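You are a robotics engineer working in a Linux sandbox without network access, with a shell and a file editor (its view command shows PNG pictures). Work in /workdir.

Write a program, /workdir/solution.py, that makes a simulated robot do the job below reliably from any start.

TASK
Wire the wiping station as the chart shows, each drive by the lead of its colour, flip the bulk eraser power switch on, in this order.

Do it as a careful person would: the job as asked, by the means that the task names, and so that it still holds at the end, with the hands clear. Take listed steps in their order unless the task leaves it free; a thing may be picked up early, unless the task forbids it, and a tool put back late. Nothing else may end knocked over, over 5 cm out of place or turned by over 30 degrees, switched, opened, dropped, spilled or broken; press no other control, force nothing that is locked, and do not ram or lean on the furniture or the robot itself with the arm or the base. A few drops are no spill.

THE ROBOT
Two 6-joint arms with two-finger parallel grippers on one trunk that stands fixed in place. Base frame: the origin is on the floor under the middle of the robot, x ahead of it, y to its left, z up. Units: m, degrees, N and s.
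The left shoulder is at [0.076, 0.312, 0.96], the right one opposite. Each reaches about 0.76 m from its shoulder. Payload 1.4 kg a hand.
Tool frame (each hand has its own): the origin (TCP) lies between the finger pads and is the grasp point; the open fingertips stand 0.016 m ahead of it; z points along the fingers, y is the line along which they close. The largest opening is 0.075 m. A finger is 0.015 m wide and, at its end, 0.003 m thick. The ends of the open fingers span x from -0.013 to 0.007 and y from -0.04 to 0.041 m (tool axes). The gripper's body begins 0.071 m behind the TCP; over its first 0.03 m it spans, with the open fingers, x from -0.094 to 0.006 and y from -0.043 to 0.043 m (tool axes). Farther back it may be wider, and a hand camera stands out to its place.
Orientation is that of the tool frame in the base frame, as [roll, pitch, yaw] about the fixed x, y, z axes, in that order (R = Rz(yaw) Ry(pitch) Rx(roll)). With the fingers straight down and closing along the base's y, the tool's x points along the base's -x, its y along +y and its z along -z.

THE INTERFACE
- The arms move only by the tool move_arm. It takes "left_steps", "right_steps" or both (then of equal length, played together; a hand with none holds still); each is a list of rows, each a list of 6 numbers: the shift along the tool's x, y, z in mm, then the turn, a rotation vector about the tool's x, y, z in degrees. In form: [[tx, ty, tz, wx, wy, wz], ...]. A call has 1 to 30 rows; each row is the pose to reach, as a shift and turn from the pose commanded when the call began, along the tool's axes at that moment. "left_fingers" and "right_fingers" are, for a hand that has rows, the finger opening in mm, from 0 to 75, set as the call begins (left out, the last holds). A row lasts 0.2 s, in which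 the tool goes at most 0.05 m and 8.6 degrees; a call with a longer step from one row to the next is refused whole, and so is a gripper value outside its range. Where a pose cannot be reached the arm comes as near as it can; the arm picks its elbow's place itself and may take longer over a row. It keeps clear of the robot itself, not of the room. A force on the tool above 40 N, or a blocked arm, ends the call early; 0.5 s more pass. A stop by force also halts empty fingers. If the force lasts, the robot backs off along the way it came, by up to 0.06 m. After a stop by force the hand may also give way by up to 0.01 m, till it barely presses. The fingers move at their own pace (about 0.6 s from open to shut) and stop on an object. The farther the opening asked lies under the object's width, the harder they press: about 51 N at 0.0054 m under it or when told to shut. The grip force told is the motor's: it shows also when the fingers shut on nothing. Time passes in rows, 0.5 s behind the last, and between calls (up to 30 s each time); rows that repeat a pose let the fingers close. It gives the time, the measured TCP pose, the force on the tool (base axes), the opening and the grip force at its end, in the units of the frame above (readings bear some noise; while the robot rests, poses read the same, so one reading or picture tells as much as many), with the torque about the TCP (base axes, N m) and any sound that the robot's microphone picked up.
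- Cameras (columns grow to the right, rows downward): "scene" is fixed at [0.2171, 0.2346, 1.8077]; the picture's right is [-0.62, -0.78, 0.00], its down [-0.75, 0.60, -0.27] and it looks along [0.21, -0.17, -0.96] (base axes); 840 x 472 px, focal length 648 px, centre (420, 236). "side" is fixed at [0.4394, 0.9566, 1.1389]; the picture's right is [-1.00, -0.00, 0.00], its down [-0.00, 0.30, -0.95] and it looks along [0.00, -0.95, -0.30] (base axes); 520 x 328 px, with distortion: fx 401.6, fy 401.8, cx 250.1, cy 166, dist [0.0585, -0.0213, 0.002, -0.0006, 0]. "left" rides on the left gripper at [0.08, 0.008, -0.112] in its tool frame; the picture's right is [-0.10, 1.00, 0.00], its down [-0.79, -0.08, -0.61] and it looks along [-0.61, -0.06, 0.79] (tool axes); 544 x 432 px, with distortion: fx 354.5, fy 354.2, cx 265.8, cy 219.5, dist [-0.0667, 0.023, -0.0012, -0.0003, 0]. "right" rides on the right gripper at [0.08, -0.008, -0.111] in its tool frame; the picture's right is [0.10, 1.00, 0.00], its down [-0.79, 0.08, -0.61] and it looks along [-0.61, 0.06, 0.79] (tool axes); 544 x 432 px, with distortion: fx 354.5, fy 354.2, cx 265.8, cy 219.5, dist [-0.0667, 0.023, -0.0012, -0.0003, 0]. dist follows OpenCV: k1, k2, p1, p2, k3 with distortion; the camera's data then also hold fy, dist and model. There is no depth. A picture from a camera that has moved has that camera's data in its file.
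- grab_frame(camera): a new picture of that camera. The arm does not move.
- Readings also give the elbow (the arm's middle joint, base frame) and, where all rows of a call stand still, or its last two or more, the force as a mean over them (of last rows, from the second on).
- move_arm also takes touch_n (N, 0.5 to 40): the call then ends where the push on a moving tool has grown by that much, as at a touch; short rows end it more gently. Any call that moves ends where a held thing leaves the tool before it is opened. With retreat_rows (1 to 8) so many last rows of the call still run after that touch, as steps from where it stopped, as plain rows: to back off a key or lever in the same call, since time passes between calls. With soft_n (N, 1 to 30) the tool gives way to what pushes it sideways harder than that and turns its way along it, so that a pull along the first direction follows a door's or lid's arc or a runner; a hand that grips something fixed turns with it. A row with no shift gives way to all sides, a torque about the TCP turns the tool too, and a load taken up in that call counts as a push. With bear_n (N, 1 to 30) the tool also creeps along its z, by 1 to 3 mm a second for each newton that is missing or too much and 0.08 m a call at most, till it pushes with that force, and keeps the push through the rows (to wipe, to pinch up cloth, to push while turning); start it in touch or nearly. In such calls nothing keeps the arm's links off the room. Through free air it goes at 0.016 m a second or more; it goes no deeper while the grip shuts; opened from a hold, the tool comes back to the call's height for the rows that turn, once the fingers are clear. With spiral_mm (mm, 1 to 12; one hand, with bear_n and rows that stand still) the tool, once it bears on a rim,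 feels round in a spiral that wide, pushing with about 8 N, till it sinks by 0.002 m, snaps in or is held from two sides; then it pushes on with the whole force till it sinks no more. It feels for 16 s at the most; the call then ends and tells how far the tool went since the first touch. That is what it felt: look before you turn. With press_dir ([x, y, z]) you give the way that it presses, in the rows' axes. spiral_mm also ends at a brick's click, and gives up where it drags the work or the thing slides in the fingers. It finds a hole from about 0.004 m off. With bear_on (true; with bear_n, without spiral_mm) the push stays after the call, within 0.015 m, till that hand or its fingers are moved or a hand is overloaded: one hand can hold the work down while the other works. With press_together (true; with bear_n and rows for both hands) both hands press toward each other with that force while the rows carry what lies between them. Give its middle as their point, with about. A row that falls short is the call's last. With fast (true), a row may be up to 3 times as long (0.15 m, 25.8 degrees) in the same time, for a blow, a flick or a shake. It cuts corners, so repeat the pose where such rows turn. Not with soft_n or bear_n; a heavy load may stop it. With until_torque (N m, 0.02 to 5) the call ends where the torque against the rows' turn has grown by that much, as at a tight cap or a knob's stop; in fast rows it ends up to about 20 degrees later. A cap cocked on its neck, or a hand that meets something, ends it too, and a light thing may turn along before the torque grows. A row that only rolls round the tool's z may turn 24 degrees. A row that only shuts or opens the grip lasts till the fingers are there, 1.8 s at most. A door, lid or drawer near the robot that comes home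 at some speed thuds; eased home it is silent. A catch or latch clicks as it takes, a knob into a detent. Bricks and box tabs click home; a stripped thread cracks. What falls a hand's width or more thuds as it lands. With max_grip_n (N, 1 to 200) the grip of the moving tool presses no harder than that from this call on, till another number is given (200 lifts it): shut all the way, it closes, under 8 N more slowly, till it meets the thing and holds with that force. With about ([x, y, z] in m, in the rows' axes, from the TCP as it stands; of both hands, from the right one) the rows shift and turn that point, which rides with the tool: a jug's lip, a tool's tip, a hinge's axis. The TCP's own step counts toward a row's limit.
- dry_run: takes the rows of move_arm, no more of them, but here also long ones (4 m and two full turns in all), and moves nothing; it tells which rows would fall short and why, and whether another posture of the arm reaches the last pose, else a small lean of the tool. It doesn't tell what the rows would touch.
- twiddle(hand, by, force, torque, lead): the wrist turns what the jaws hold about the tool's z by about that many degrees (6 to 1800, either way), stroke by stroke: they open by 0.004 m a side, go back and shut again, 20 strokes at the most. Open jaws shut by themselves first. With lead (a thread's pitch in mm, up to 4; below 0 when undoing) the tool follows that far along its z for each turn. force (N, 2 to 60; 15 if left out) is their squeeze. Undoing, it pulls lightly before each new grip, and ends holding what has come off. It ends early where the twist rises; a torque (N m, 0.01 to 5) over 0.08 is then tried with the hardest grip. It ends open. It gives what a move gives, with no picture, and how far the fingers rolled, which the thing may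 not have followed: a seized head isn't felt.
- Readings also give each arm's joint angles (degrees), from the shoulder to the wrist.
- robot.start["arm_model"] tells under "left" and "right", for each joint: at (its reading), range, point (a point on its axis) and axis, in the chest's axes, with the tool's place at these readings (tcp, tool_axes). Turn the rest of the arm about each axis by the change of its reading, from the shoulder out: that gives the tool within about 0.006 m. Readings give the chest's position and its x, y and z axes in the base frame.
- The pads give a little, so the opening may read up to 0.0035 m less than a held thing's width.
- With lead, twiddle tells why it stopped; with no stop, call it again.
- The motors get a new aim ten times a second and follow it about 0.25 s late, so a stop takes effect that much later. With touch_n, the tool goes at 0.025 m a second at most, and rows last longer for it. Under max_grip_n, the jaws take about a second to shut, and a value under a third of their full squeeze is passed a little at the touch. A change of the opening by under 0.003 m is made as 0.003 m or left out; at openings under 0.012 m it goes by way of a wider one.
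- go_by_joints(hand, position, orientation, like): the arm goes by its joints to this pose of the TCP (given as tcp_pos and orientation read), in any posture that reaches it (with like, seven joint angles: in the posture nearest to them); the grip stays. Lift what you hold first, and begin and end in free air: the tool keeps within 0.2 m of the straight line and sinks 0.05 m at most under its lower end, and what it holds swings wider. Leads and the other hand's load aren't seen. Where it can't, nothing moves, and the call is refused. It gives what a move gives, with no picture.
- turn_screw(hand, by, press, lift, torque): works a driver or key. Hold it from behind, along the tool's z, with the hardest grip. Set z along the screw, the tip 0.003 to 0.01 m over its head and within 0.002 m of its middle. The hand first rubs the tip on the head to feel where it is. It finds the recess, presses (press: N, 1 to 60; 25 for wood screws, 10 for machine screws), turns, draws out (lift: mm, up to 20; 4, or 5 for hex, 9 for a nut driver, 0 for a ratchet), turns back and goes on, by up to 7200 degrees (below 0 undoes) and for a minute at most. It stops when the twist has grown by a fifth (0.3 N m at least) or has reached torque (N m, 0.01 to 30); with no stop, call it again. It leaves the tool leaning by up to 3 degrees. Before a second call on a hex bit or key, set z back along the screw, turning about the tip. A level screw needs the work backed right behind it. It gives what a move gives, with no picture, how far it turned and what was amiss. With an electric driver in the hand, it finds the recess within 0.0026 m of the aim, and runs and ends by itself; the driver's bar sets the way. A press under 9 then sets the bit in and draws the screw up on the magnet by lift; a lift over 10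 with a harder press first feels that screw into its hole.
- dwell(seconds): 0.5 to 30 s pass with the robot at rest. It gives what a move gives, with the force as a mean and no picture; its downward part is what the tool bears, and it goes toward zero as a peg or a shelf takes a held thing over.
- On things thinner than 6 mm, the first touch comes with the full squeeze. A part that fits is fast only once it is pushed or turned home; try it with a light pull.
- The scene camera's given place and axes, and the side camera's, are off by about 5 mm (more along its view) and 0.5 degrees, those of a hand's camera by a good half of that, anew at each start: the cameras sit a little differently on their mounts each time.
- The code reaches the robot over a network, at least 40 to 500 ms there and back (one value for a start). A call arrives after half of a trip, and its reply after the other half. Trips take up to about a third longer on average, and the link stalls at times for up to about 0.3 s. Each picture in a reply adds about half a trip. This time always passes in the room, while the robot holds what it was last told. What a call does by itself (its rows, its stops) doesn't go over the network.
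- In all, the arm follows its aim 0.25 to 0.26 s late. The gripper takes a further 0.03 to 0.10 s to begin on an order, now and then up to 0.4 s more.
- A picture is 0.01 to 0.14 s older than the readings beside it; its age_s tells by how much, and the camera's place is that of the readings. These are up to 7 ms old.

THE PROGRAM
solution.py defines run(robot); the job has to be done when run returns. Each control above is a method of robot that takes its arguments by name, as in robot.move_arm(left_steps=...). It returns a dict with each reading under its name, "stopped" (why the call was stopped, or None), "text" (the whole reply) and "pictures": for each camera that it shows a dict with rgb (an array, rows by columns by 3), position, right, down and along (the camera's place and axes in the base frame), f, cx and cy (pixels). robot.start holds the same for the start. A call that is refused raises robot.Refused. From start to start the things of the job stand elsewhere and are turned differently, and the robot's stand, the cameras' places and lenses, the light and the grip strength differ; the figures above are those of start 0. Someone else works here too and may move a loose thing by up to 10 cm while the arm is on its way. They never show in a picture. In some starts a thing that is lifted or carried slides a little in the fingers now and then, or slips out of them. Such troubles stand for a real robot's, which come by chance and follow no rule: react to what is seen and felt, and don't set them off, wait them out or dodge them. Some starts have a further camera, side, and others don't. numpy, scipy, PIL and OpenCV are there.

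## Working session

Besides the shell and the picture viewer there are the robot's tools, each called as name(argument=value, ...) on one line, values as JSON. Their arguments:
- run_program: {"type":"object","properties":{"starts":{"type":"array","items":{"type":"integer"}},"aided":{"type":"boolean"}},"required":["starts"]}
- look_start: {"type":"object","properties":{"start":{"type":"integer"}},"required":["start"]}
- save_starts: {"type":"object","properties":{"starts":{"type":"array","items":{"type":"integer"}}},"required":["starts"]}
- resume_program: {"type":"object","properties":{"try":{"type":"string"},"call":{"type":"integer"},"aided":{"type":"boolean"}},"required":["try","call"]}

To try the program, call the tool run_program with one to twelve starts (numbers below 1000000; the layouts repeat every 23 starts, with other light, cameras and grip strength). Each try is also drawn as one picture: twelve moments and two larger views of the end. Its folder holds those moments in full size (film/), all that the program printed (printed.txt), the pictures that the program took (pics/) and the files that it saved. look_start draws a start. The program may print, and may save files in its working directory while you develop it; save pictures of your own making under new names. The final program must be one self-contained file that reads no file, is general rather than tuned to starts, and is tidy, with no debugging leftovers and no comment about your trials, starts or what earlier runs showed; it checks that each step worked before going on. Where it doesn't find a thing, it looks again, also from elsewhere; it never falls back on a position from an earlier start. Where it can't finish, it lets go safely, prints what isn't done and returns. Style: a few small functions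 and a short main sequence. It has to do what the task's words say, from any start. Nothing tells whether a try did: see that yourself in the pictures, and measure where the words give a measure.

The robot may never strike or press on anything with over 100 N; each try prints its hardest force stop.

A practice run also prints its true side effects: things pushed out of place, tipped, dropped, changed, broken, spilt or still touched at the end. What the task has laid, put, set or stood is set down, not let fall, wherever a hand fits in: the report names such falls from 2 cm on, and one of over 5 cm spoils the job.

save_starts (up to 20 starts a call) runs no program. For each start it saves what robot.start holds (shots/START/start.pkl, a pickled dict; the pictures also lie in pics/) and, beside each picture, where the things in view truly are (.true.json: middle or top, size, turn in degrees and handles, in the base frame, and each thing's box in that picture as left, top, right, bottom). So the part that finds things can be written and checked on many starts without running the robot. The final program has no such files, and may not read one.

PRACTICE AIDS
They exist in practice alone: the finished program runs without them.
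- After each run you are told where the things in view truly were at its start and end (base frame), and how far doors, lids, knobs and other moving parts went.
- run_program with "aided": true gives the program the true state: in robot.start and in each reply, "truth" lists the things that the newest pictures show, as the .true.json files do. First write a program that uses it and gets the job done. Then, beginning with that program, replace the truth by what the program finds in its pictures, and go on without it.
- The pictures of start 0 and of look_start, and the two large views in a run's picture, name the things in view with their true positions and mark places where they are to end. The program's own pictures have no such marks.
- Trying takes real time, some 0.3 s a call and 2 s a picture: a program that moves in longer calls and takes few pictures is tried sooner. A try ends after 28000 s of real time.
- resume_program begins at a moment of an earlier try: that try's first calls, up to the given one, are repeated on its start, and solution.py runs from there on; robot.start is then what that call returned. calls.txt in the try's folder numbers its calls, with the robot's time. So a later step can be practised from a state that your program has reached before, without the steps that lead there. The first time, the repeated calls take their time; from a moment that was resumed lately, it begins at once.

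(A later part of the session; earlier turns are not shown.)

```bash
cd /workdir && ls runs | tail -30 && cat tmp/p29.py
```

```text
028_start50
028_start51
028_start52
028_start53
028_start54
028_start55
028_start56
028_start57
029_start11
029_start15
029_start22
029_start3
029_start31
029_start34
029_start48
029_start51
029_start52
029_start54
029_start57
029_start8
030_start15
030_start16
030_start22
030_start3
030_start48
030_start49
030_start51
030_start52
030_start56
030_start57
import re,glob,numpy as np,collections
R=[]
for n in (48,52,51,22,15,3):
    cur=None
    for l in open(f'runs/029_start{n}/log.txt'):
        if l.startswith('VAR'): cur=dict(n=n,v=int(l.split()[1]),w=None,ev=0,pre='',post=''); R.append(cur)
        if not cur: continue
        if l.startswith('plan'):
            m=re.match(r'plan (\w+) (\w+) \[(.*?)\] (\S+) (\S+) \[(.*?)\]',l); cur['p']=m[3].split()[:2]; cur['h'],cur['lean']=map(float,m[6].split()[1:]); cur['way']=m[4][:5]
        if l.startswith('EVENT'): cur['ev']+=1
        if l.startswith('PRE'): cur['pre']=l[4:].strip()
        if l.startswith('POST'): cur['post']=l[5:].strip()
        if l.startswith('  pinched'): cur['w']=round(float(l.split()[1])*1000,1)
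for v in range(5):
    for le in (20,30,40): print(v,le,[r['w'] for r in R if r['v']==v and r['lean']==le],'ev',sum(r['ev'] for r in R if r['v']==v and r['lean']==le))
for r in R:
    if r['w'] is not None and r['w']<1.3: print(r)
```

```bash
cd /workdir && cat job.py
```

```text
from plug import *
from leads import *
from chart import *

GRIP = np.array([-0.0038, 0, 0.0117])
LEAN = 59
SNUG = np.array([-0.002, 0, -0.0023])
HANG = np.array([0.395, 0.03, 0.875])
SEARCH = np.array([[0, 0, 0], [0, 0, 1], [-3, 0, 2], [0, 3, -1], [3, 0, 3], [0, -3, -2], [0, 0, 0]]) / 100
NIP = 0.5
PATIENCE = 2000


def heading_of(T):
    return np.degrees(np.arctan2(-T[0, 1], T[1, 1]))


def lean_of(T):
    return np.degrees(np.arctan2(norm(T[:2, 2]), -T[2, 2]))


def grasp(point, heading, back=0.0, rise=0.0, lean=LEAN):
    """The tool's pose for holding an upright plug at this point, or back from there and above."""
    return tool(point + rot(0, 0, heading) @ [-back, 0, rise], heading, lean) @ frame(-GRIP)


HELD = inv(grasp(np.zeros(3), 0))


class Lost(Exception):
    """A hand has lost its end of the lead, or has to take it anew."""

    def __init__(self, side):
        self.side = side


class Arms(Rig):
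    """The rig with its hand cameras, calibrated on the fingers, and with what the hands hold."""

    def __init__(self, robot):
        self.told, self.mount, self.holds = {}, {}, {}
        for side in SIDES:
            picture, hand = robot.start["pictures"][side], read_pose(robot.start, side)
            self.told[side] = inv(hand) @ placed(picture)
            view = View(picture, hand, self.told[side])
            view.free[330:] = 0
            hand = fit([view], fingers(robot.start[side + "_grip_width"]), hand, [0.003, 0.003, 0.004] + [0.3] * 3, (25, 8, 3))[0]
            self.mount[side] = inv(hand) @ placed(picture)
        super().__init__(robot)

    def play(self, paths, fingers=None):
        for side in fingers or {}:
            self.holds.pop(side, None)
        done = super().play(paths, fingers)
        for side, thing in list(self.holds.items()):
            if self.width(side) < {"cable": 0.0009, "plug": 0.013}[thing]:
                print("SLIPPED", side, thing, self.width(side))  #D
                del self.holds[side]
                raise Lost(side)
        return done

    def wait(self, seconds):
        self.state = self.robot.dwell(seconds=seconds)

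    def lag(self, side):
        """How far the hand is held above its aim."""
        return self.pose(side)[2, 3] - self.aimed(side)[2, 3]

    def look(self, side):
        picture = self.robot.grab_frame(camera=side)["pictures"][side]
        return View(picture, self.corrected(side, placed(picture) @ inv(self.told[side])), self.mount[side], self.width(side))

    def look_past_fingers(self, side, T):
        """One view from T, put together from a picture with shut and one with open fingers."""
        self.play({side: self.path(side, [T]) + [joints(side, T)] * 2}, {side: 0})
        shut = self.look(side)
        self.grip(side, 75)
        view = self.look(side)
        both, fill = shut.free * view.free > 0, shut.free > view.free
        view.rgb[fill], view.free[fill] = shut.rgb[fill] * view.rgb[both].mean(0) / shut.rgb[both].mean(0), 1
        return view

    def together(self, poses, speed=0.3):
        """Moves both arms through their poses in the same time."""
        paths = {side: np.array(self.path(side, poses[side], speed)) for side in poses}
        count = max(map(len, paths.values()))
        for side, path in paths.items():
            rows, times = np.r_[[self.aim[side]], path], np.linspace(0, len(path), count + 1)[1:]
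            paths[side] = list(np.array([np.interp(times, range(len(rows)), q) for q in rows.T]).T)
        return self.play(paths)


def home(side):
    return tool([0.3, 0.35 * SIGN[side], 1.04], 0, 30)


def leave_start(arms):
    """Brings both hands home, over whatever stands beside the table."""
    ways = {side: [home(side)] for side in SIDES}
    for side in SIDES:
        y = arms.pose(side)[1, 3]
        if abs(y) > 0.5:
            ways[side][:0] = tool([0.25, y, 1.13], 15 * SIGN[side], 55), up(home(side), 0.06)
    arms.together(ways, 0.4)


def watching(point, heading, distance=0.09):
    return grasp(point, heading, distance, distance, 45)


class Station:
    """The poses of the rack and, in its axes, of the hub, what goes where, and what is plugged in."""

    def __init__(self):
        self.rack, self.hub, self.drives, self.ports, self.seated = None, None, None, None, set()

    def find(self, arms, side):
        """Finds the rack and the hub from above; gives the view that shows them, or None."""
        for point in ((0.37, 0.04, 0.96), (0.35, 0.08, 0.97), (0.38, 0, 0.95), (0.36, 0.04, 1.0)):
            view = arms.look_past_fingers(side, tool(point, 0, 22))
            rack, order, quality = find_rack(view)
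            hub, digits = find_hub(view, rack @ frame([-0.105, 0, -0.0755]), (0.04, 0.07))
            print("survey", side, rack[:3, 3], turn_of(rack), order, quality, (inv(rack) @ hub)[:3, 3], turn_of(hub), digits)  #D
            if quality > 0.7 and digits >= 5:
                self.rack, self.hub, self.drives = rack, inv(rack) @ hub, order
                return view

    def sights(self, arms, side):
        """An arm's joint readings in three postures, each with the hand's pose as seen in the rack's axes."""
        view, s = self.find(arms, side), SIGN[side]
        if view is None:
            return []
        seen = [(view, self.rack)]
        for T in (watching(HANG, -55 * s), grasp(self.rack[:3, 3] + [-0.08, 0, 0.06], 20 * s)):
            arms.move(side, T)
            view = arms.look(side)
            rack, quality = fit([view], rack_parts(self.drives), self.rack, [0.012] * 3 + [3] * 3, (60, 40, 20, 8, 3))
            print("  sight", rack[:3, 3], turn_of(rack), quality)  #D
            seen += [(view, rack)] * int(quality > 0.7)
        return [(side, joints(side, view.hand), inv(rack) @ view.hand) for view, rack in seen]

    def survey(self, arms):
        """Reads the chart, and finds the station and by it the errors of the joints' readings."""
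        for attempt in range(3):
            sights = []
            for side in SIDES:
                sights += self.sights(arms, side)
                for y, yaw in np.array([(0.05, 0), (0.15, -10)]) * SIGN[side]:
                    self.ports = self.ports or read_chart(arms.look_past_fingers(side, tool([0.43, y, 1.07], yaw, 40)))
                arms.move(side, home(side))
            offsets, rack, misfit = calibrate(sights)
            print("CALIBRATED", offsets, rack[:3, 3], turn_of(rack), misfit, len(sights), self.ports)  #D
            if self.ports and len(sights) >= 6 - attempt and misfit < 3 + attempt:
                arms.correct(offsets)
                self.rack, self.table = rack, rack[2, 3] - 0.104
                return True
        return False

    def socket(self, colour, end):
        if end == "drive":
            return self.rack @ frame(DRIVES[self.drives.index(colour)])
        return self.rack @ self.hub @ frame(PORTS[self.ports.index(colour)] if end == "hub" else SWITCH)

    def refit(self, view, end, clear=False):
        """Corrects the station's pose from a close view of the drives and of the hub's digits; False if it does not show."""
        level = frame(self.rack[:3, 3], rot(0, 0, turn_of(self.rack)[2]))
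        rack, quality = fit([view], rack_parts(self.drives), level, [0.005] * 3 + [0.7, 0.7, 1.5], (30, 15, 8, 3))
        if clear and quality < 0.5:
            rack, quality = fit([view], rack_parts(self.drives), level, [0.015] * 3 + [1, 1, 3], (60, 40, 20, 8, 3))
        self.dbg = f"{quality:.2f} {(rack[:3, 3] * 1000).round(1)} {turn_of(rack).round(1)}"  #D
        if quality > 0.5:
            self.rack = rack
        if end == "drive":
            return quality > 0.4
        if clear:
            hub = find_hub(view, self.rack @ self.hub, (0.02, 0.018))[0]
            hub, digits = fit_digits(view, hub, [0.005, 0.005, 0.003, 0.3, 0.1, 1.5])
            change = inv(self.rack @ self.hub) @ hub
            self.dbg += f" n{digits} {(change[:3, 3] * 1000).round(1)}"  #D
            if digits >= 3 and abs(change[2, 3]) < 0.0025:
                self.hub = self.hub @ frame(change[:3, 3] * [1, 1, 0], rot(0, 0, turn_of(change)[2]))
        else:
            hub, digits = fit_digits(view, self.rack @ self.hub, [0.001 if quality > 0.5 else 0.003] * 3 + [0.15, 0.1, 0.3])
            self.dbg += f" n{digits} {((hub - self.rack @ self.hub)[:3, 3] * 1000).round(1)}"  #D
            self.rack = hub @ inv(self.hub)
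        return quality > 0.4 or digits >= 3

    def clear_of_leads(self, side, T):
        """T, shifted outward to where the camera can rise and sink without hooking a wired lead."""
        gap = SIGN[side] * (at(T, HAND[-2])[1] - self.rack[1, 3])
        return frame([0, SIGN[side] * np.clip(0.24 - gap, 0, 0.08), 0]) @ T


def drawn_back(side, T):
    """T, drawn back until the arm is well short of stretched, where its friction would read as a large force."""
    return max((frame([-back, 0, 0]) @ T for back in np.arange(0, 0.1, 0.005)), key=lambda P: min(joints(side, P)[2], BEND + 28))


def touch_table(arms, side, T):
    """Lowers the fingertips to T and on until the table holds them back, and gives its height."""
    bearing = lambda depth, force: pushing(side, up(T, -depth), FINGERTIP, [0, 0, -force])
    give = T[2, 3] - forward(side, bearing(0, 8))[2, 3]
    rows = arms.path(side, [T], 0.06) + [bearing(0, force) for force in (2, 4, 6)]
    for depth in (0.003, 0.009, 0.015):
        arms.play({side: rows + [bearing(depth, 8)] * 2})
        if arms.lag(side) > 0.85 * give + 0.001:
            break
        rows = []
    return min(at(arms.pose(side), [[0.006, 0, 0.016], [-0.007, 0, 0.016]])[:, 2])


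def pinch(arms, side, station, plan, misses):
    """Takes a lead by its cable and lifts it a little; False if the fingers have none, or two. Misses make it less choosy."""
    thickest, astray = 0.0031 + 0.0002 * min(misses, 8), 0.025 + 0.005 * min(misses, 4)
    opening, trim = float(np.clip(2000 * plan.room - 18, 14, 36)), np.zeros(3)
    way_out = [drawn_back(side, station.clear_of_leads(side, up(plan.pose, dz))) for dz in (0.05, 0.11)]
    arms.move(side, *way_out[::-1], drawn_back(side, up(plan.pose, 0.05)), fingers=75)
    view = arms.look(side)
    T = aim_pinch(view, plan, astray)
    for attempt in range(3):
        if T is None:
            break
        arms.move(side, frame(trim) @ up(T, 0.02), fingers=opening, settle=plan.room < 0.02)
        height, now = touch_table(arms, side, frame(trim) @ T), arms.pose(side)
        T = aim_pinch(view, plan._replace(pose=up(T, height - at(T, FINGERTIP)[2])), astray)
        if T is None:
            break
        off = at(inv(now), T[:3, 3])
        print("  touch", round(height, 4), "off", off, opening)  #D
        if abs(off[1]) * 1000 > max(opening / 2 - 7, 3) and attempt < 2:
            trim += now[:3, 1] * off[1] * [0.8, 0.8, 0]
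            arms.move(side, up(now, 0.02))
            continue
        if not arms.play({side: [joints(side, up(arms.aimed(side), -0.004))] * 3}, {side: NIP}):
            arms.grip(side, NIP)
        arms.move(side, drawn_back(side, up(now, 0.055)), speed=0.15)
        print("  pinched", arms.width(side))  #D
        if NIP / 1000 + 0.0005 < arms.width(side) < thickest:
            arms.move(side, *way_out, speed=0.2)
            arms.holds[side] = "cable"
            return True
        arms.move(side, up(now, 0.01))
        arms.grip(side, opening)
        break
    arms.move(side, drawn_back(side, up(plan.pose, 0.05)), *way_out)
    return False


def lay_down(arms, side, station, fast=False):
    """Lays what a hand may still hold on the table: at its side, or before the hub if it is fast in a drive."""
    print("LAY DOWN", side)  #D
    arms.holds.pop(side, None)
    s, z = SIGN[side], min(arms.aimed(side)[2, 3], 1.08)
    x, far, near = (station.rack[0, 3] - 0.2, 0, 0) if fast else (0.43, 0.33 * s, 0.24 * s)
    high = tool([x, 0.04 + far, z], 0, np.interp(z, (0.85, 1.08), (10, 50)))
    arms.move(side, high, tool([x, 0.04 + near, station.table + 0.03], 0, 20), speed=0.2)
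    arms.grip(side, 40)
    arms.move(side, up(arms.aimed(side), 0.1), home(side))


def pick_lead(arms, station, colours, sides):
    """Looks over the table until a hand has pinched one of these leads behind a plug; gives the hand and the pinch."""
    missed = []
    for x, y in ((0.49, 0.35), (0.42, 0.2), (0.51, 0.27)):
        for side in list(sides):
            s = SIGN[side]
            for attempt in range(4):
                view = arms.look_past_fingers(side, tool([x, 0.04 + y * s, 0.93], -90 * s, -8))
                middle = [x + 0.03, 0.04 + (y - 0.12) * s, station.table + 0.003]
                plan = plan_pinch(side, view, middle, colours, station.rack, station.rack @ station.hub, missed)
                if not plan:
                    sides.reverse()
                    break
                print("plan", side, plan.colour, plan.pose[:3, 3], plan.way, round(plan.room, 3), np.round(plan_pinch.dbg[:3], 1))  #D
                if pinch(arms, side, station, plan, len(missed)):
                    if plan.way and arms.width(side) > 0.0015:
                        return side, plan
                    lay_down(arms, side, station)
                missed.append(at(plan.pose, FINGERTIP))
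                arms.move(side, tool([0.45, 0.04 + y * s, 0.93], 0, 0))
            arms.move(side, home(side))
    return None, None


def find_held(views):
    """The pose in the hand of a plug that the fingers have centred: how far ahead and how high its edges show."""
    shifts, score = np.moveaxis(np.mgrid[-0.02:0.0141:0.001, -0.0006:0.0007:0.0006, -0.014:0.011:0.0003], 0, -1).reshape(-1, 3), 0
    points = np.linspace(CREASES[:, [0, 1, 2]], CREASES[:, [0, 3, 4]], 7, axis=1) / 1000
    for view in views:
        rgb = cv2.GaussianBlur(np.sqrt(view.rgb), (0, 0), 0.8)
        pixels = view.pixels(at(view.hand @ HELD, shifts[:, None, None] + points))
        along = pixels[0, :, -1] - pixels[0, :, 0]
        gx, gy = (sample(cv2.Sobel(rgb, cv2.CV_32F, *d), pixels).mean(2) for d in ((1, 0), (0, 1)))
        score += np.log(norm(gx * along[:, 1:] - gy * along[:, :1], axis=2) / norm(along, axis=1) + 3) @ CREASES[:, 5]
    return HELD @ frame(shifts[score.argmax()] * [1, 0, 1])


def facing(side, plug):
    """The heading, of the two, at which this hand takes the plug by its narrow sides."""
    return (heading_of(plug) + 55 * SIGN[side] + 90) % 180 - 90 - 55 * SIGN[side]


def present(arms, side, plug):
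    """Turns and shifts the other hand if this one cannot take the plug that hangs from it; True if it did."""
    other, s = OTHER[side], SIGN[side]
    moves = [frame(HANG, rot(0, 0, turn)) @ frame(-plug[:3, 3]) for turn in range(-90, 91, 5)]
    strain = lambda M: abs(facing(side, M @ plug) + 50 * s)
    holding = lambda T: abs(heading_of(T) - 45 * s) + 20 * max(4 - slack(other, T), 0)
    crowding = lambda M: 3 * max(40 - s * (heading_of(M @ arms.aimed(other)) - facing(side, M @ plug)), 0)
    move = min(moves, key=lambda M: max(strain(M), holding(M @ arms.aimed(other))) + 0.3 * strain(M) + crowding(M))
< truncated lines 311-402 >
...       if close_on(arms, side, T, 0.0165 + 0.0001 * attempt):
            arms.holds[side] = "plug"
            return True
        lean += 1.5 * (not 0.005 < arms.width(side) < 0.02)
        arms.grip(side, 60)
        arms.move(side, before, speed=0.2)
        if lean_of(plug) < 165 and attempt % 2:
            comb(arms, side, plug)
    return False


def raised(side):
    """The pose in which the other end of a lead, held by a plug, hangs ready."""
    return grasp(HANG + [0.028, 0.035 * SIGN[side], 0.285], -70 * SIGN[side])


def ready(side):
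    return grasp(HANG + [0.02, 0.09 * SIGN[side], 0.14], -30 * SIGN[side])


def hand_over(arms, side, plan):
    """From a pinched cable to the far plug in the other hand, with the near plug hanging from it."""
    other, s = OTHER[side], SIGN[side]
    place = lambda x, y, z, yaw, lean: tool(HANG + [x, y * s, z], yaw * s, lean)
    (x, y), top = arms.aimed(side)[:2, 3].clip([0.42, -0.31], [0.48, 0.39]), 0.305 - plan.way
    arms.move(side, tool([x, y, 0.95], 0.6 * heading_of(plan.pose), 15), tool([x, y, 1.12], 0, 50), speed=0.25)
    arms.robot.grab_frame(camera="scene")  #D
    arms.wait(1)
    arms.robot.grab_frame(camera="scene")  #D
    arms.together({side: [place(-0.01, 0.24, top, -10, 50), place(-0.035, 0.035, top, -50, 60)], other: [watching(HANG, 70 * s)]}, 0.25)
    if not catch(arms, other, plan.colour):
        return False
    arms.together({side: [place(0, 0.11, 0.15, -60, 60), place(-0.008, 0.012, plan.way + 0.005, -60, 70)],
                   other: [place(0, -0.08, 0.13, 70, LEAN), raised(other)]}, 0.2)
    arms.grip(side, 75)
    return True


class Reaching:
    """A hand at a socket or the switch. Places are those of the tip of what it holds, in the target's axes."""

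    def __init__(self, arms, side, station, colour, end, held=HELD):
        self.arms, self.side, self.station, self.target = arms, side, station, (colour, end)
        self.held, self.socket = held, station.socket(colour, end)
        self.trim, self.level, self.pull, self.drift = np.array([0, -0.001 * SIGN[side], 0]), 0, 4.2, 0

    def pose(self, place, tilt=0):
        return self.socket @ frame(place, rot(0, tilt, 0)) @ frame(-TIP) @ inv(self.held)

    def place(self):
        return at(inv(self.socket) @ self.arms.pose(self.side) @ self.held, TIP)

    def row(self, place, force, going=(0, 0, 0), tilt=0):
        """Joint aims for exerting a force at a place, with what the joints' friction takes when the tip is on its way."""
        T = self.pose(place, tilt)
        way = joints(self.side, self.pose(place + 0.001 * np.array(going), tilt)) - joints(self.side, T)
        return pushing(self.side, T, at(self.held, TIP), self.socket[:3, :3] @ force) + FRICTION * np.tanh(way / 0.03)

    def look(self, clear=False):
        view = self.arms.look(self.side)
        self.sighted = self.station.refit(view, self.target[1], clear)
        self.seen = inv(self.station.socket(*self.target)) @ view.hand
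        print("  ", *self.target, self.arms.robot.tag, "q", self.station.dbg, "miss", (self.miss() * 1000).round(1), turn_of(self.seen @ self.held).round(1), self.arms.heard, self.arms.robot.near(str(self.target[0]), view.hand @ self.held))  #D
        return view

    def miss(self):
        return at(self.seen @ self.held, TIP) - [0, 0, self.level]

    def approach(self, *places):
        """Looks at the target from these places, and gives the views."""
        views = []
        for place in places:
            self.arms.move(self.side, self.pose(place), speed=0.25)
            views.append(self.look(clear=True))
            self.socket = self.station.socket(*self.target)
        return views


class Plugging(Reaching):
    """A held plug at its socket."""

    def entered(self):
        x, y, z = self.miss()
        return abs(x) < 0.007 and abs(y) < 0.003 and -0.012 < z < -0.0013

    def land(self, place, first):
        """Sets the tip down. The first time tells how high the surface shows."""
        self.landed = place + self.trim
        lift = [] if first else [self.pose(self.place() + [0, 0, 0.016])]
        hover = self.arms.path(self.side, lift + [self.pose(self.landed + [0, 0, 0.007])], 0.15)
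        self.arms.play({self.side: hover + shake(hover[-1]) + [self.row(self.landed, [0, 0, -f], (0, 0, -1)) for f in (0, 2, 4, 4)]})
        self.look()
        x, y, z = self.miss()
        if first and (abs(z) < 0.0013 or x > 0.005 and abs(z) < 0.0025):
            self.level = z
        self.trim = np.clip(self.trim + (place - self.miss()) * [1, 1, 0] * (0.9 if first else 0.6), -0.012, 0.012)

    def draw_back(self):
        """Drags the tip over the socket's mouth and presses; the next drag allows for how this one fell short or strayed."""
        x, y, z = self.miss()
        ways = np.r_[np.arange(0, x + 0.009, 0.0015), x + 0.009]
        rows = [self.row(self.landed - [way, 0, 0], [-self.pull, 0, -4], (-1, 0, 0)) for way in ways]
        presses = ((0.007, 7), (0.002, 10), (0, 10), (0, 10), (0, 4))
        self.arms.play({self.side: rows + [self.row(self.landed - [x + way, 0, 0], [0, 0, -f], (0, 0, -1)) for way, f in presses]})
        self.look()
        self.pull = min(self.pull + 0.7 * (self.miss()[0] > -0.003), 7)
        self.drift = np.clip(0.65 * (self.miss()[1] - y), -0.002, 0.002)

    def enter(self, aside):
        """Measures how the plug sits in the fingers, sets it down behind the socket and draws it back until it drops in."""
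        self.held, self.level = find_held(self.approach((-0.04, 0, 0.035), (0.006, 0, 0.016))), 0
        print("   held", ((inv(HELD) @ self.held)[:3, 3] * 1000).round(1), self.arms.width(self.side))  #D
        for attempt, behind in enumerate((0.008, 0.006, 0.006, 0.008, 0.006, 0.007)):
            if not self.sighted:
                break
            self.land(np.array([behind, aside - self.drift, 0]), attempt == 0)
            x, y, z = self.miss()
            if not self.entered() and -0.001 < x < 0.014 and abs(y - aside + self.drift) < 0.0012 and z > -0.003:
                self.draw_back()
            if self.entered():
                return True
        return False

    def seat(self):
        """Pushes the entered plug home, rocking it more and more, until it snaps in."""
        for force, rock in ((18, -4), (21, -8), (22, 8), (24, -10), (24, 10), (27, -7), (28, 7)):
            if "snap" in self.arms.heard or not self.entered():
                break
            place = self.place() - [0, 0, 0.002]
            steps = ((0.5, 0), (1, 0), (1, 0.4), (1, 0.7), (1, 1), (1, 1), (1, -0.2), (1, -0.5), (0.5, 0), (0, 0), (0, 0))
            self.arms.play({self.side: [self.row(place, [0, 0, -share * force], tilt=tilt * rock) for share, tilt in steps]})
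            print("SEAT", force, self.arms.heard)  #D
            if "snap" not in self.arms.heard:
                self.look()
        return "snap" in self.arms.heard

    def pull_out(self, *forces):
        """Draws the plug out of the socket; False if it is fast."""
        for force in forces:
            place = self.place()
            steps = ((0, 0.5), (0, 1), (0, 1), (0, 1), (0.01, 0.5), (0.025, 0))
            self.arms.play({self.side: [self.row(place + [0, 0, z], [0, 0, share * force]) for z, share in steps]})
            print("PULL", force, self.place() - place, self.arms.heard)  #D
            if self.place()[2] > place[2] + 0.012:
                return True
        self.arms.move(self.side, self.pose(place))
        return False

    def leave(self):
        self.arms.play({self.side: [joints(self.side, self.arms.pose(self.side))]}, {self.side: 32})
        self.arms.move(self.side, self.pose((-0.035, 0, 0.002)), self.pose((-0.08, 0, 0.035)), home(self.side), speed=0.3)


def plug_in(arms, side, station, colour, end):
    """Puts the held plug into its socket and lets go of it."""
    plug, arms.heard = Plugging(arms, side, station, colour, end), ""
    if (end, arms.robot.force_hang.get(end, 0)) == (end, 1):  #D
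        arms.robot.force_hang[end] = 0; plug.approach((-0.04, 0, 0.035), (0.006, 0, 0.016)); raise Lost(side)  #D
    for aside in (0, 0.0007, -0.0007):
        if plug.enter(aside) and plug.seat() or not plug.pull_out(7, 11) and plug.entered():
            station.seated.add((colour, end))
            return plug.leave()
    raise Lost(side)


def beside(station, colour, side):
    """Where this hand waits with its end of a lead while the other works at the drive."""
    return grasp(station.socket(colour, "drive")[:3, 3] + [-0.045, 0.135 * SIGN[side], 0.12], -45 * SIGN[side], lean=55)


def unplug(arms, side, station, colour):
    """Takes a lead's plug out of its drive again."""
    print("UNPLUG", side, colour)  #D
    plug = Plugging(arms, side, station, colour, "drive")
    arms.move(side, plug.pose((-0.08, 0, 0.035)), fingers=36)
    plug.approach((-0.04, 0, 0.015), (-0.025, 0, 0))
    arms.move(side, plug.pose((0.003, 0, -0.005)), speed=0.15, settle=True)
    if 0.015 < arms.grip(side, 0) < 0.0175 and plug.pull_out(18, 27):
        arms.holds[side] = "plug"
        station.seated.remove((colour, "drive"))
    else:
        plug.leave()


def drive_hand(station, colour):
    """The hand that takes a lead's end to its drive, so that both ends are in easy reach."""
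    reach = lambda side, end: slack(side, station.socket(colour, end) @ frame([0, 0, 0.03]) @ inv(HELD))
    return max(SIDES, key=lambda side: min(reach(side, "drive"), reach(OTHER[side], "hub")))


def connect(arms, station, colour):
    """With one plug in each hand: the drive's end first, then the hub's."""
    side = drive_hand(station, colour)
    other = OTHER[side]
    drive, port = station.socket(colour, "drive")[:3, 3], station.socket(colour, "hub")[:3, 3]
    arms.together({side: [ready(side), grasp(drive + [-0.08, 0, 0.11], 0)],
                   other: [ready(other), beside(station, colour, other)]}, 0.25)
    plug_in(arms, side, station, colour, "drive")
    arms.move(other, grasp(port + [-0.07, 0, 0.13], 0), speed=0.25)
    plug_in(arms, other, station, colour, "hub")


def hang_again(arms, station, colour, side):
    """Lets this hand's end of the lead hang from the other hand once more, pulled straight; False if that hand has no plug."""
    other = OTHER[side]
    print("HANG AGAIN", side, arms.holds)  #D
    if side not in arms.holds:
        arms.grip(side, 40)
    if (colour, "drive") in station.seated:
        arms.move(side, up(arms.aimed(side), 0.04), ready(side), beside(station, colour, side))
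        unplug(arms, other, station, colour)
    if arms.holds.get(other) != "plug":
        return False
    arms.together({k: [up(arms.aimed(k), 0.04), ready(k)] for k in SIDES}, 0.2)
    low = grasp(HANG, -60 * SIGN[side], 0, 0.02) if side in arms.holds else watching(HANG, -60 * SIGN[side])
    arms.together({other: [raised(other)], side: [low]}, 0.2)
    if side in arms.holds:
        tug(arms, side, low)
    return True


def wire(arms, station, side, plan):
    """From a pinched lead to both its ends in their sockets; where that fails, the hands let go of it."""
    for attempt in range(5):
        try:
            hanging = hang_again(arms, station, plan.colour, side) if attempt else hand_over(arms, side, plan)
            if hanging and catch(arms, side, plan.colour):
                arms.robot.check("both", arms, station, plan.colour, side)  #D
                return connect(arms, station, plan.colour)
            if (plan.colour, "drive") not in station.seated:
                break
        except Lost as lost:
            side = lost.side
    let_go(arms, station, (plan.colour, "drive") in station.seated)


def let_go(arms, station, fast):
    """Frees both hands, of which the last lays down what it holds: before the hub if the lead's other end is fast."""
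    order, arms.holds = sorted(SIDES, key=lambda side: (side in arms.holds, arms.width(side) < 0.02)), {}
    arms.grip(order[0], 60)
    arms.move(order[0], arms.aimed(order[0]) @ frame([0, 0, -0.05]), home(order[0]))
    lay_down(arms, order[1], station, fast)


def tilt_lever(arms, side, station, swing, force):
    """Takes the switch's lever by its sides and tilts it over about its pivot, bearing on it so that the hub stays put."""
    hold = tool(rot(0, -25, 0) @ [0, 0, 0.017], 0, 55) @ frame([0.001, 0, -0.009])
    lever, start = Reaching(arms, side, station, None, "switch", inv(frame(TIP) @ hold)), np.array([-0.012, 0, 0.008])
    arms.move(side, lever.pose((-0.06, 0, 0.1)), fingers=30)
    lever.approach((-0.04, 0.02, 0.025))
    arms.move(side, lever.pose(start), settle=True)
    lever.look()
    aim = np.clip(0.6 * (start - lever.miss()), -0.005, 0.005)
    arms.move(side, lever.pose(aim), settle=True)
    arms.heard = ""; lever.look()  #D
    if 0.01 < arms.grip(side, 0) < 0.018:
        lever.look()  #D
        steps = [(0, 0.5)] + [(angle, 1) for angle in np.linspace(0, swing, 10)] + [(swing, share) for share in (1, 0.5, 0, 0)]
        arms.play({side: [lever.row(aim, rot(0, angle - 25, 0) @ [0, 0, -share * force], tilt=angle) for angle, share in steps]})
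        lever.look()  #D
    arms.grip(side, 30)
    arms.move(side, lever.pose(aim + start), lever.pose((-0.04, 0, 0.025)), lever.pose((-0.06, 0, 0.1)), speed=0.25)


def switch_on(arms, station, side="right"):
    """Flips the switch, and looks from above whether its lever leans away from the robot."""
    for swing, force in ((40, 8), (46, 14), (52, 20), (52, 8)):
        tilt_lever(arms, side, station, swing, force)
        view = arms.look_past_fingers(side, tool([0.37, 0, 0.97], 0, 22))
        station.refit(view, "hub", True)
        lean = switch_lean(view, find_hub(view, station.rack @ station.hub, (0.03, 0.018))[0])
        print("SWITCH", force, arms.heard, station.dbg, lean)  #D
        if lean > 0.002:
            break
    arms.move(side, home(side))
    return lean > 0.002


def run(robot):
    arms, station, sides = Arms(robot), Station(), list(SIDES)
    sides = sides[::robot.first]  #D
    leave_start(arms)
    if not station.survey(arms):
        return print("Nothing done: the station or its chart was not found.")
    robot.check("cal", arms, station)  #D
    todo = lambda: [colour for colour in station.ports if (colour, "hub") not in station.seated]
    while todo() and arms.state["t"] < PATIENCE:
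        side, plan = pick_lead(arms, station, [colour for colour in todo() if (colour, "drive") not in station.seated], sides)
        if not plan:
            break
        wire(arms, station, side, plan)
        robot.grab_frame(camera="scene"), robot.check("done", arms, station, plan.colour, side)  #D
    if todo():
        print("Not done: the leads", ", ".join(todo()), "are not wired, and the switch is still off.")
    elif not switch_on(arms, station):
        print("Not done: all leads are wired, but the switch is still off.")
```

```bash
cd /workdir && sed -n 308,405p job.py; cat tmp/x30.py
```

```text
    holding = lambda T: abs(heading_of(T) - 45 * s) + 20 * max(4 - slack(other, T), 0)
    crowding = lambda M: 3 * max(40 - s * (heading_of(M @ arms.aimed(other)) - facing(side, M @ plug)), 0)
    move = min(moves, key=lambda M: max(strain(M), holding(M @ arms.aimed(other))) + 0.3 * strain(M) + crowding(M))
    if strain(np.eye(4)) < max(35, strain(move) + 12) and norm(plug[:3, 3] - HANG) < 0.055:
        return False
    print("  present", turn_of(move), HANG - plug[:3, 3])  #D
    arms.together({other: [move @ arms.aimed(other)], side: [watching(HANG, heading_of(arms.aimed(side)))]}, 0.15)
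    return True


def spot(arms, side, colour):
    """The pose of the hanging plug, from looks in two directions; None if it does not show."""
    headings, swinging = [3 - 100 * SIGN[side], 3 - 43 * SIGN[side]], True
    for attempt, shift in enumerate(SEARCH):
        seen = []
        for heading in headings:
            turn = np.linspace(heading_of(arms.aimed(side)), heading, 4)[1:]
            arms.move(side, *[watching(HANG + shift, angle) for angle in turn], fingers=75)
            if swinging:
                arms.wait(3)
            view, swinging = arms.look(side), False
            found, quality = find_plug(view, colour, frame(HANG + shift), 0.075, 42)
            print("  hang", found[:3, 3], round(facing(side, found)), round(180 - lean_of(found)), np.round(find_plug.dbg, 2), arms.robot.tag, arms.robot.near(colour, found))  #D
            seen += [(view, found)] * int(quality > 1.4)
        headings.reverse()
        if len(seen) == 2:
            plug, miss = cross_plug(*zip(*seen), colour)
            print("  cross", plug[:3, 3], round(facing(side, plug)), turn_of(rot(0, 0, -facing(side, plug)) @ plug[:3, :3] @ rot(0, 0, 180 * (abs(facing(side, plug) - heading_of(plug)) % 360 > 90))).round(), round(miss * 1000, 1))  #D
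            if miss < 0.004 + 0.001 * attempt:
                swinging = attempt < 5 and present(arms, side, plug)
                if not swinging:
                    return plug


def catching(side, plug, rise, lean):
    """The tool's pose for taking a hanging plug: it follows the plug's tilt as far as the arm and the cable let it."""
    heading = facing(side, plug)
    x, y, z = rot(0, 0, -heading) @ plug[:3, 2]
    roll, pitch = np.degrees(np.arctan2([-y, x], z))
    pitch = np.interp(pitch, (-20, -3, 0, 4, 8, 15), (-19, -1, 0, 4, 4, 10))
    turns = [rot(0, 0, heading) @ rot(a, 0, 0) @ rot(0, pitch, 0) for a in np.linspace(np.clip(roll, -35, 35), 0, 6)]
    return max((frame(plug[:3, 3], R) @ grasp(np.zeros(3), 0, -0.0035, rise, lean) for R in turns), key=lambda T: min(slack(side, T), 5))


def close_on(arms, side, T, widest):
    """Shuts the fingers on the plug, anew until it sits snugly; False if they do not have it by its narrow sides."""
    for attempt in range(4):
        width = arms.grip(side, 0)
        view = arms.look(side)
        off = (inv(HELD) @ find_held([view]))[:3, 3] - SNUG
        print("CAUGHT", width, (off * 1000).round(1), arms.robot.tag, turn_of(inv(T) @ view.hand).round(1), arms.robot.near(arms.colour, view.hand @ HELD))  #D
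        if not 0.0145 < width < widest:
            break
        if width > 0.0153 and norm(off / [0.005, 1, 0.003], np.inf) < 1 + 0.15 * attempt:
            return True
        arms.grip(side, 50)
        T = T @ HELD @ frame(0.9 * off) @ inv(HELD)
        arms.move(side, T, settle=True)
    return False


def tug(arms, side, T):
    """Pulls down from T on the lead that hangs from the other hand, which takes its kinks out, and lets go."""
    force = {"cable": 3, "plug": 6}[arms.holds[OTHER[side]]] * np.array([0.3, 0.6, 0.8, 1, 1, 1, 1])
    arms.play({side: [pushing(side, up(T, -0.005 * f), GRIP, [0, 0, -f]) for f in force]})
    arms.look(side)  #D
    arms.move(side, T, speed=0.1)
    arms.grip(side, 75)


def comb(arms, side, plug):
    """Closes the fingers loosely round a hanging cable, slides them down onto its plug and tugs."""
    print("COMB", side)  #D
    fork = tool(np.r_[at(plug, [0, 0, 0.03])[:2], plug[2, 3] + 0.02], -60 * SIGN[side], 75) @ frame([0, 0, 0.02])
    arms.move(side, up(fork, 0.06) @ frame([0, 0, -0.07]), up(fork, 0.06), fingers=75, speed=0.25)
    arms.grip(side, 6)
    arms.look(side)  #D
    arms.move(side, fork, speed=0.1)
    tug(arms, side, fork)
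    arms.move(side, fork @ frame([0, 0, -0.07]), speed=0.2)


def catch(arms, side, colour):
    """Takes the plug that hangs from the other hand."""
    lean, rise = LEAN + 1, 0.0025 if arms.holds[OTHER[side]] == "cable" else 0.005
    arms.colour = colour  #D
    for attempt in range(5):
        plug = spot(arms, side, colour)
        if plug is None:
            break
        T, heading = catching(side, plug, rise, lean), facing(side, plug)
        before = frame(rot(0, 0, heading) @ [-0.055, 0, 0.01]) @ T
        above = watching(plug[:3, 3], np.copysign(max(-SIGN[side] * heading, 40), -SIGN[side]), 0.075)
        arms.move(side, above, before, T, fingers=50, speed=0.25, settle=True)
        if close_on(arms, side, T, 0.0165 + 0.0001 * attempt):
            arms.holds[side] = "plug"
            return True
        lean += 1.5 * (not 0.005 < arms.width(side) < 0.02)
CAP=210
N=int(os.getcwd().split('start')[-1]) if not os.environ.get('FAKE') else int(os.environ.get('N',48))
LEANS=None
product0=product
def product(*a,**k):
    if LEANS and len(a)==3 and a[-1]==(0,180): return product0(a[0],LEANS,(0,))
    return product0(*a,**k)
def pinch_test(arms,station,side,colour,near):
    global NIP,LEANS
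    s=SIGN[side]; x,y=.49,.35
    play=arms.play
    def hooked(paths,fingers=None):
        caller=sys._getframe(1).f_code.co_name
        r=play(paths,fingers)
        if caller=='pinch': print('POST',arms.width(side),arms.state[side+'_grip_force'])
        return r
    arms.play=hooked
    for k in range(12):
        NIP=(0.3,0.8,1.3)[(k+N)%3]; LEANS=(0,) if k%4==3 else (30,) if k%4<2 else (40,) if N%2 else (20,)
        view = arms.look_past_fingers(side, tool([x, 0.04 + y * s, 0.93], -90 * s, -8))
        middle = [x + 0.03, 0.04 + (y - 0.12) * s, station.table + 0.003]
        plan = plan_pinch(side, view, middle, [near if k%4==3 else colour], station.rack, station.rack @ station.hub, [])
        if not plan: LEANS=(40,); plan = plan_pinch(side, view, middle, [colour], station.rack, station.rack @ station.hub, [])
        if not plan: print('no plan'); continue
        print('VAR',NIP); print("plan", side, plan.colour, plan.pose[:3, 3], plan.way, round(plan.room, 3), np.round(plan_pinch.dbg[:3], 1))
        pinch(arms, side, station, plan, 3)
        arms.move(side, tool([0.45, 0.04 + y * s, 0.93], 0, 0))
def job_run(robot):
    arms, station = Arms(robot), Station()
    leave_start(arms); station.survey(arms); robot.check("cal", arms, station)
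    if N in (48,52,51,22,57,16,12,5): return pinch_test(arms,station,'left','red','yellow')
    return pinch_test(arms,station,'right','blue','white')
```

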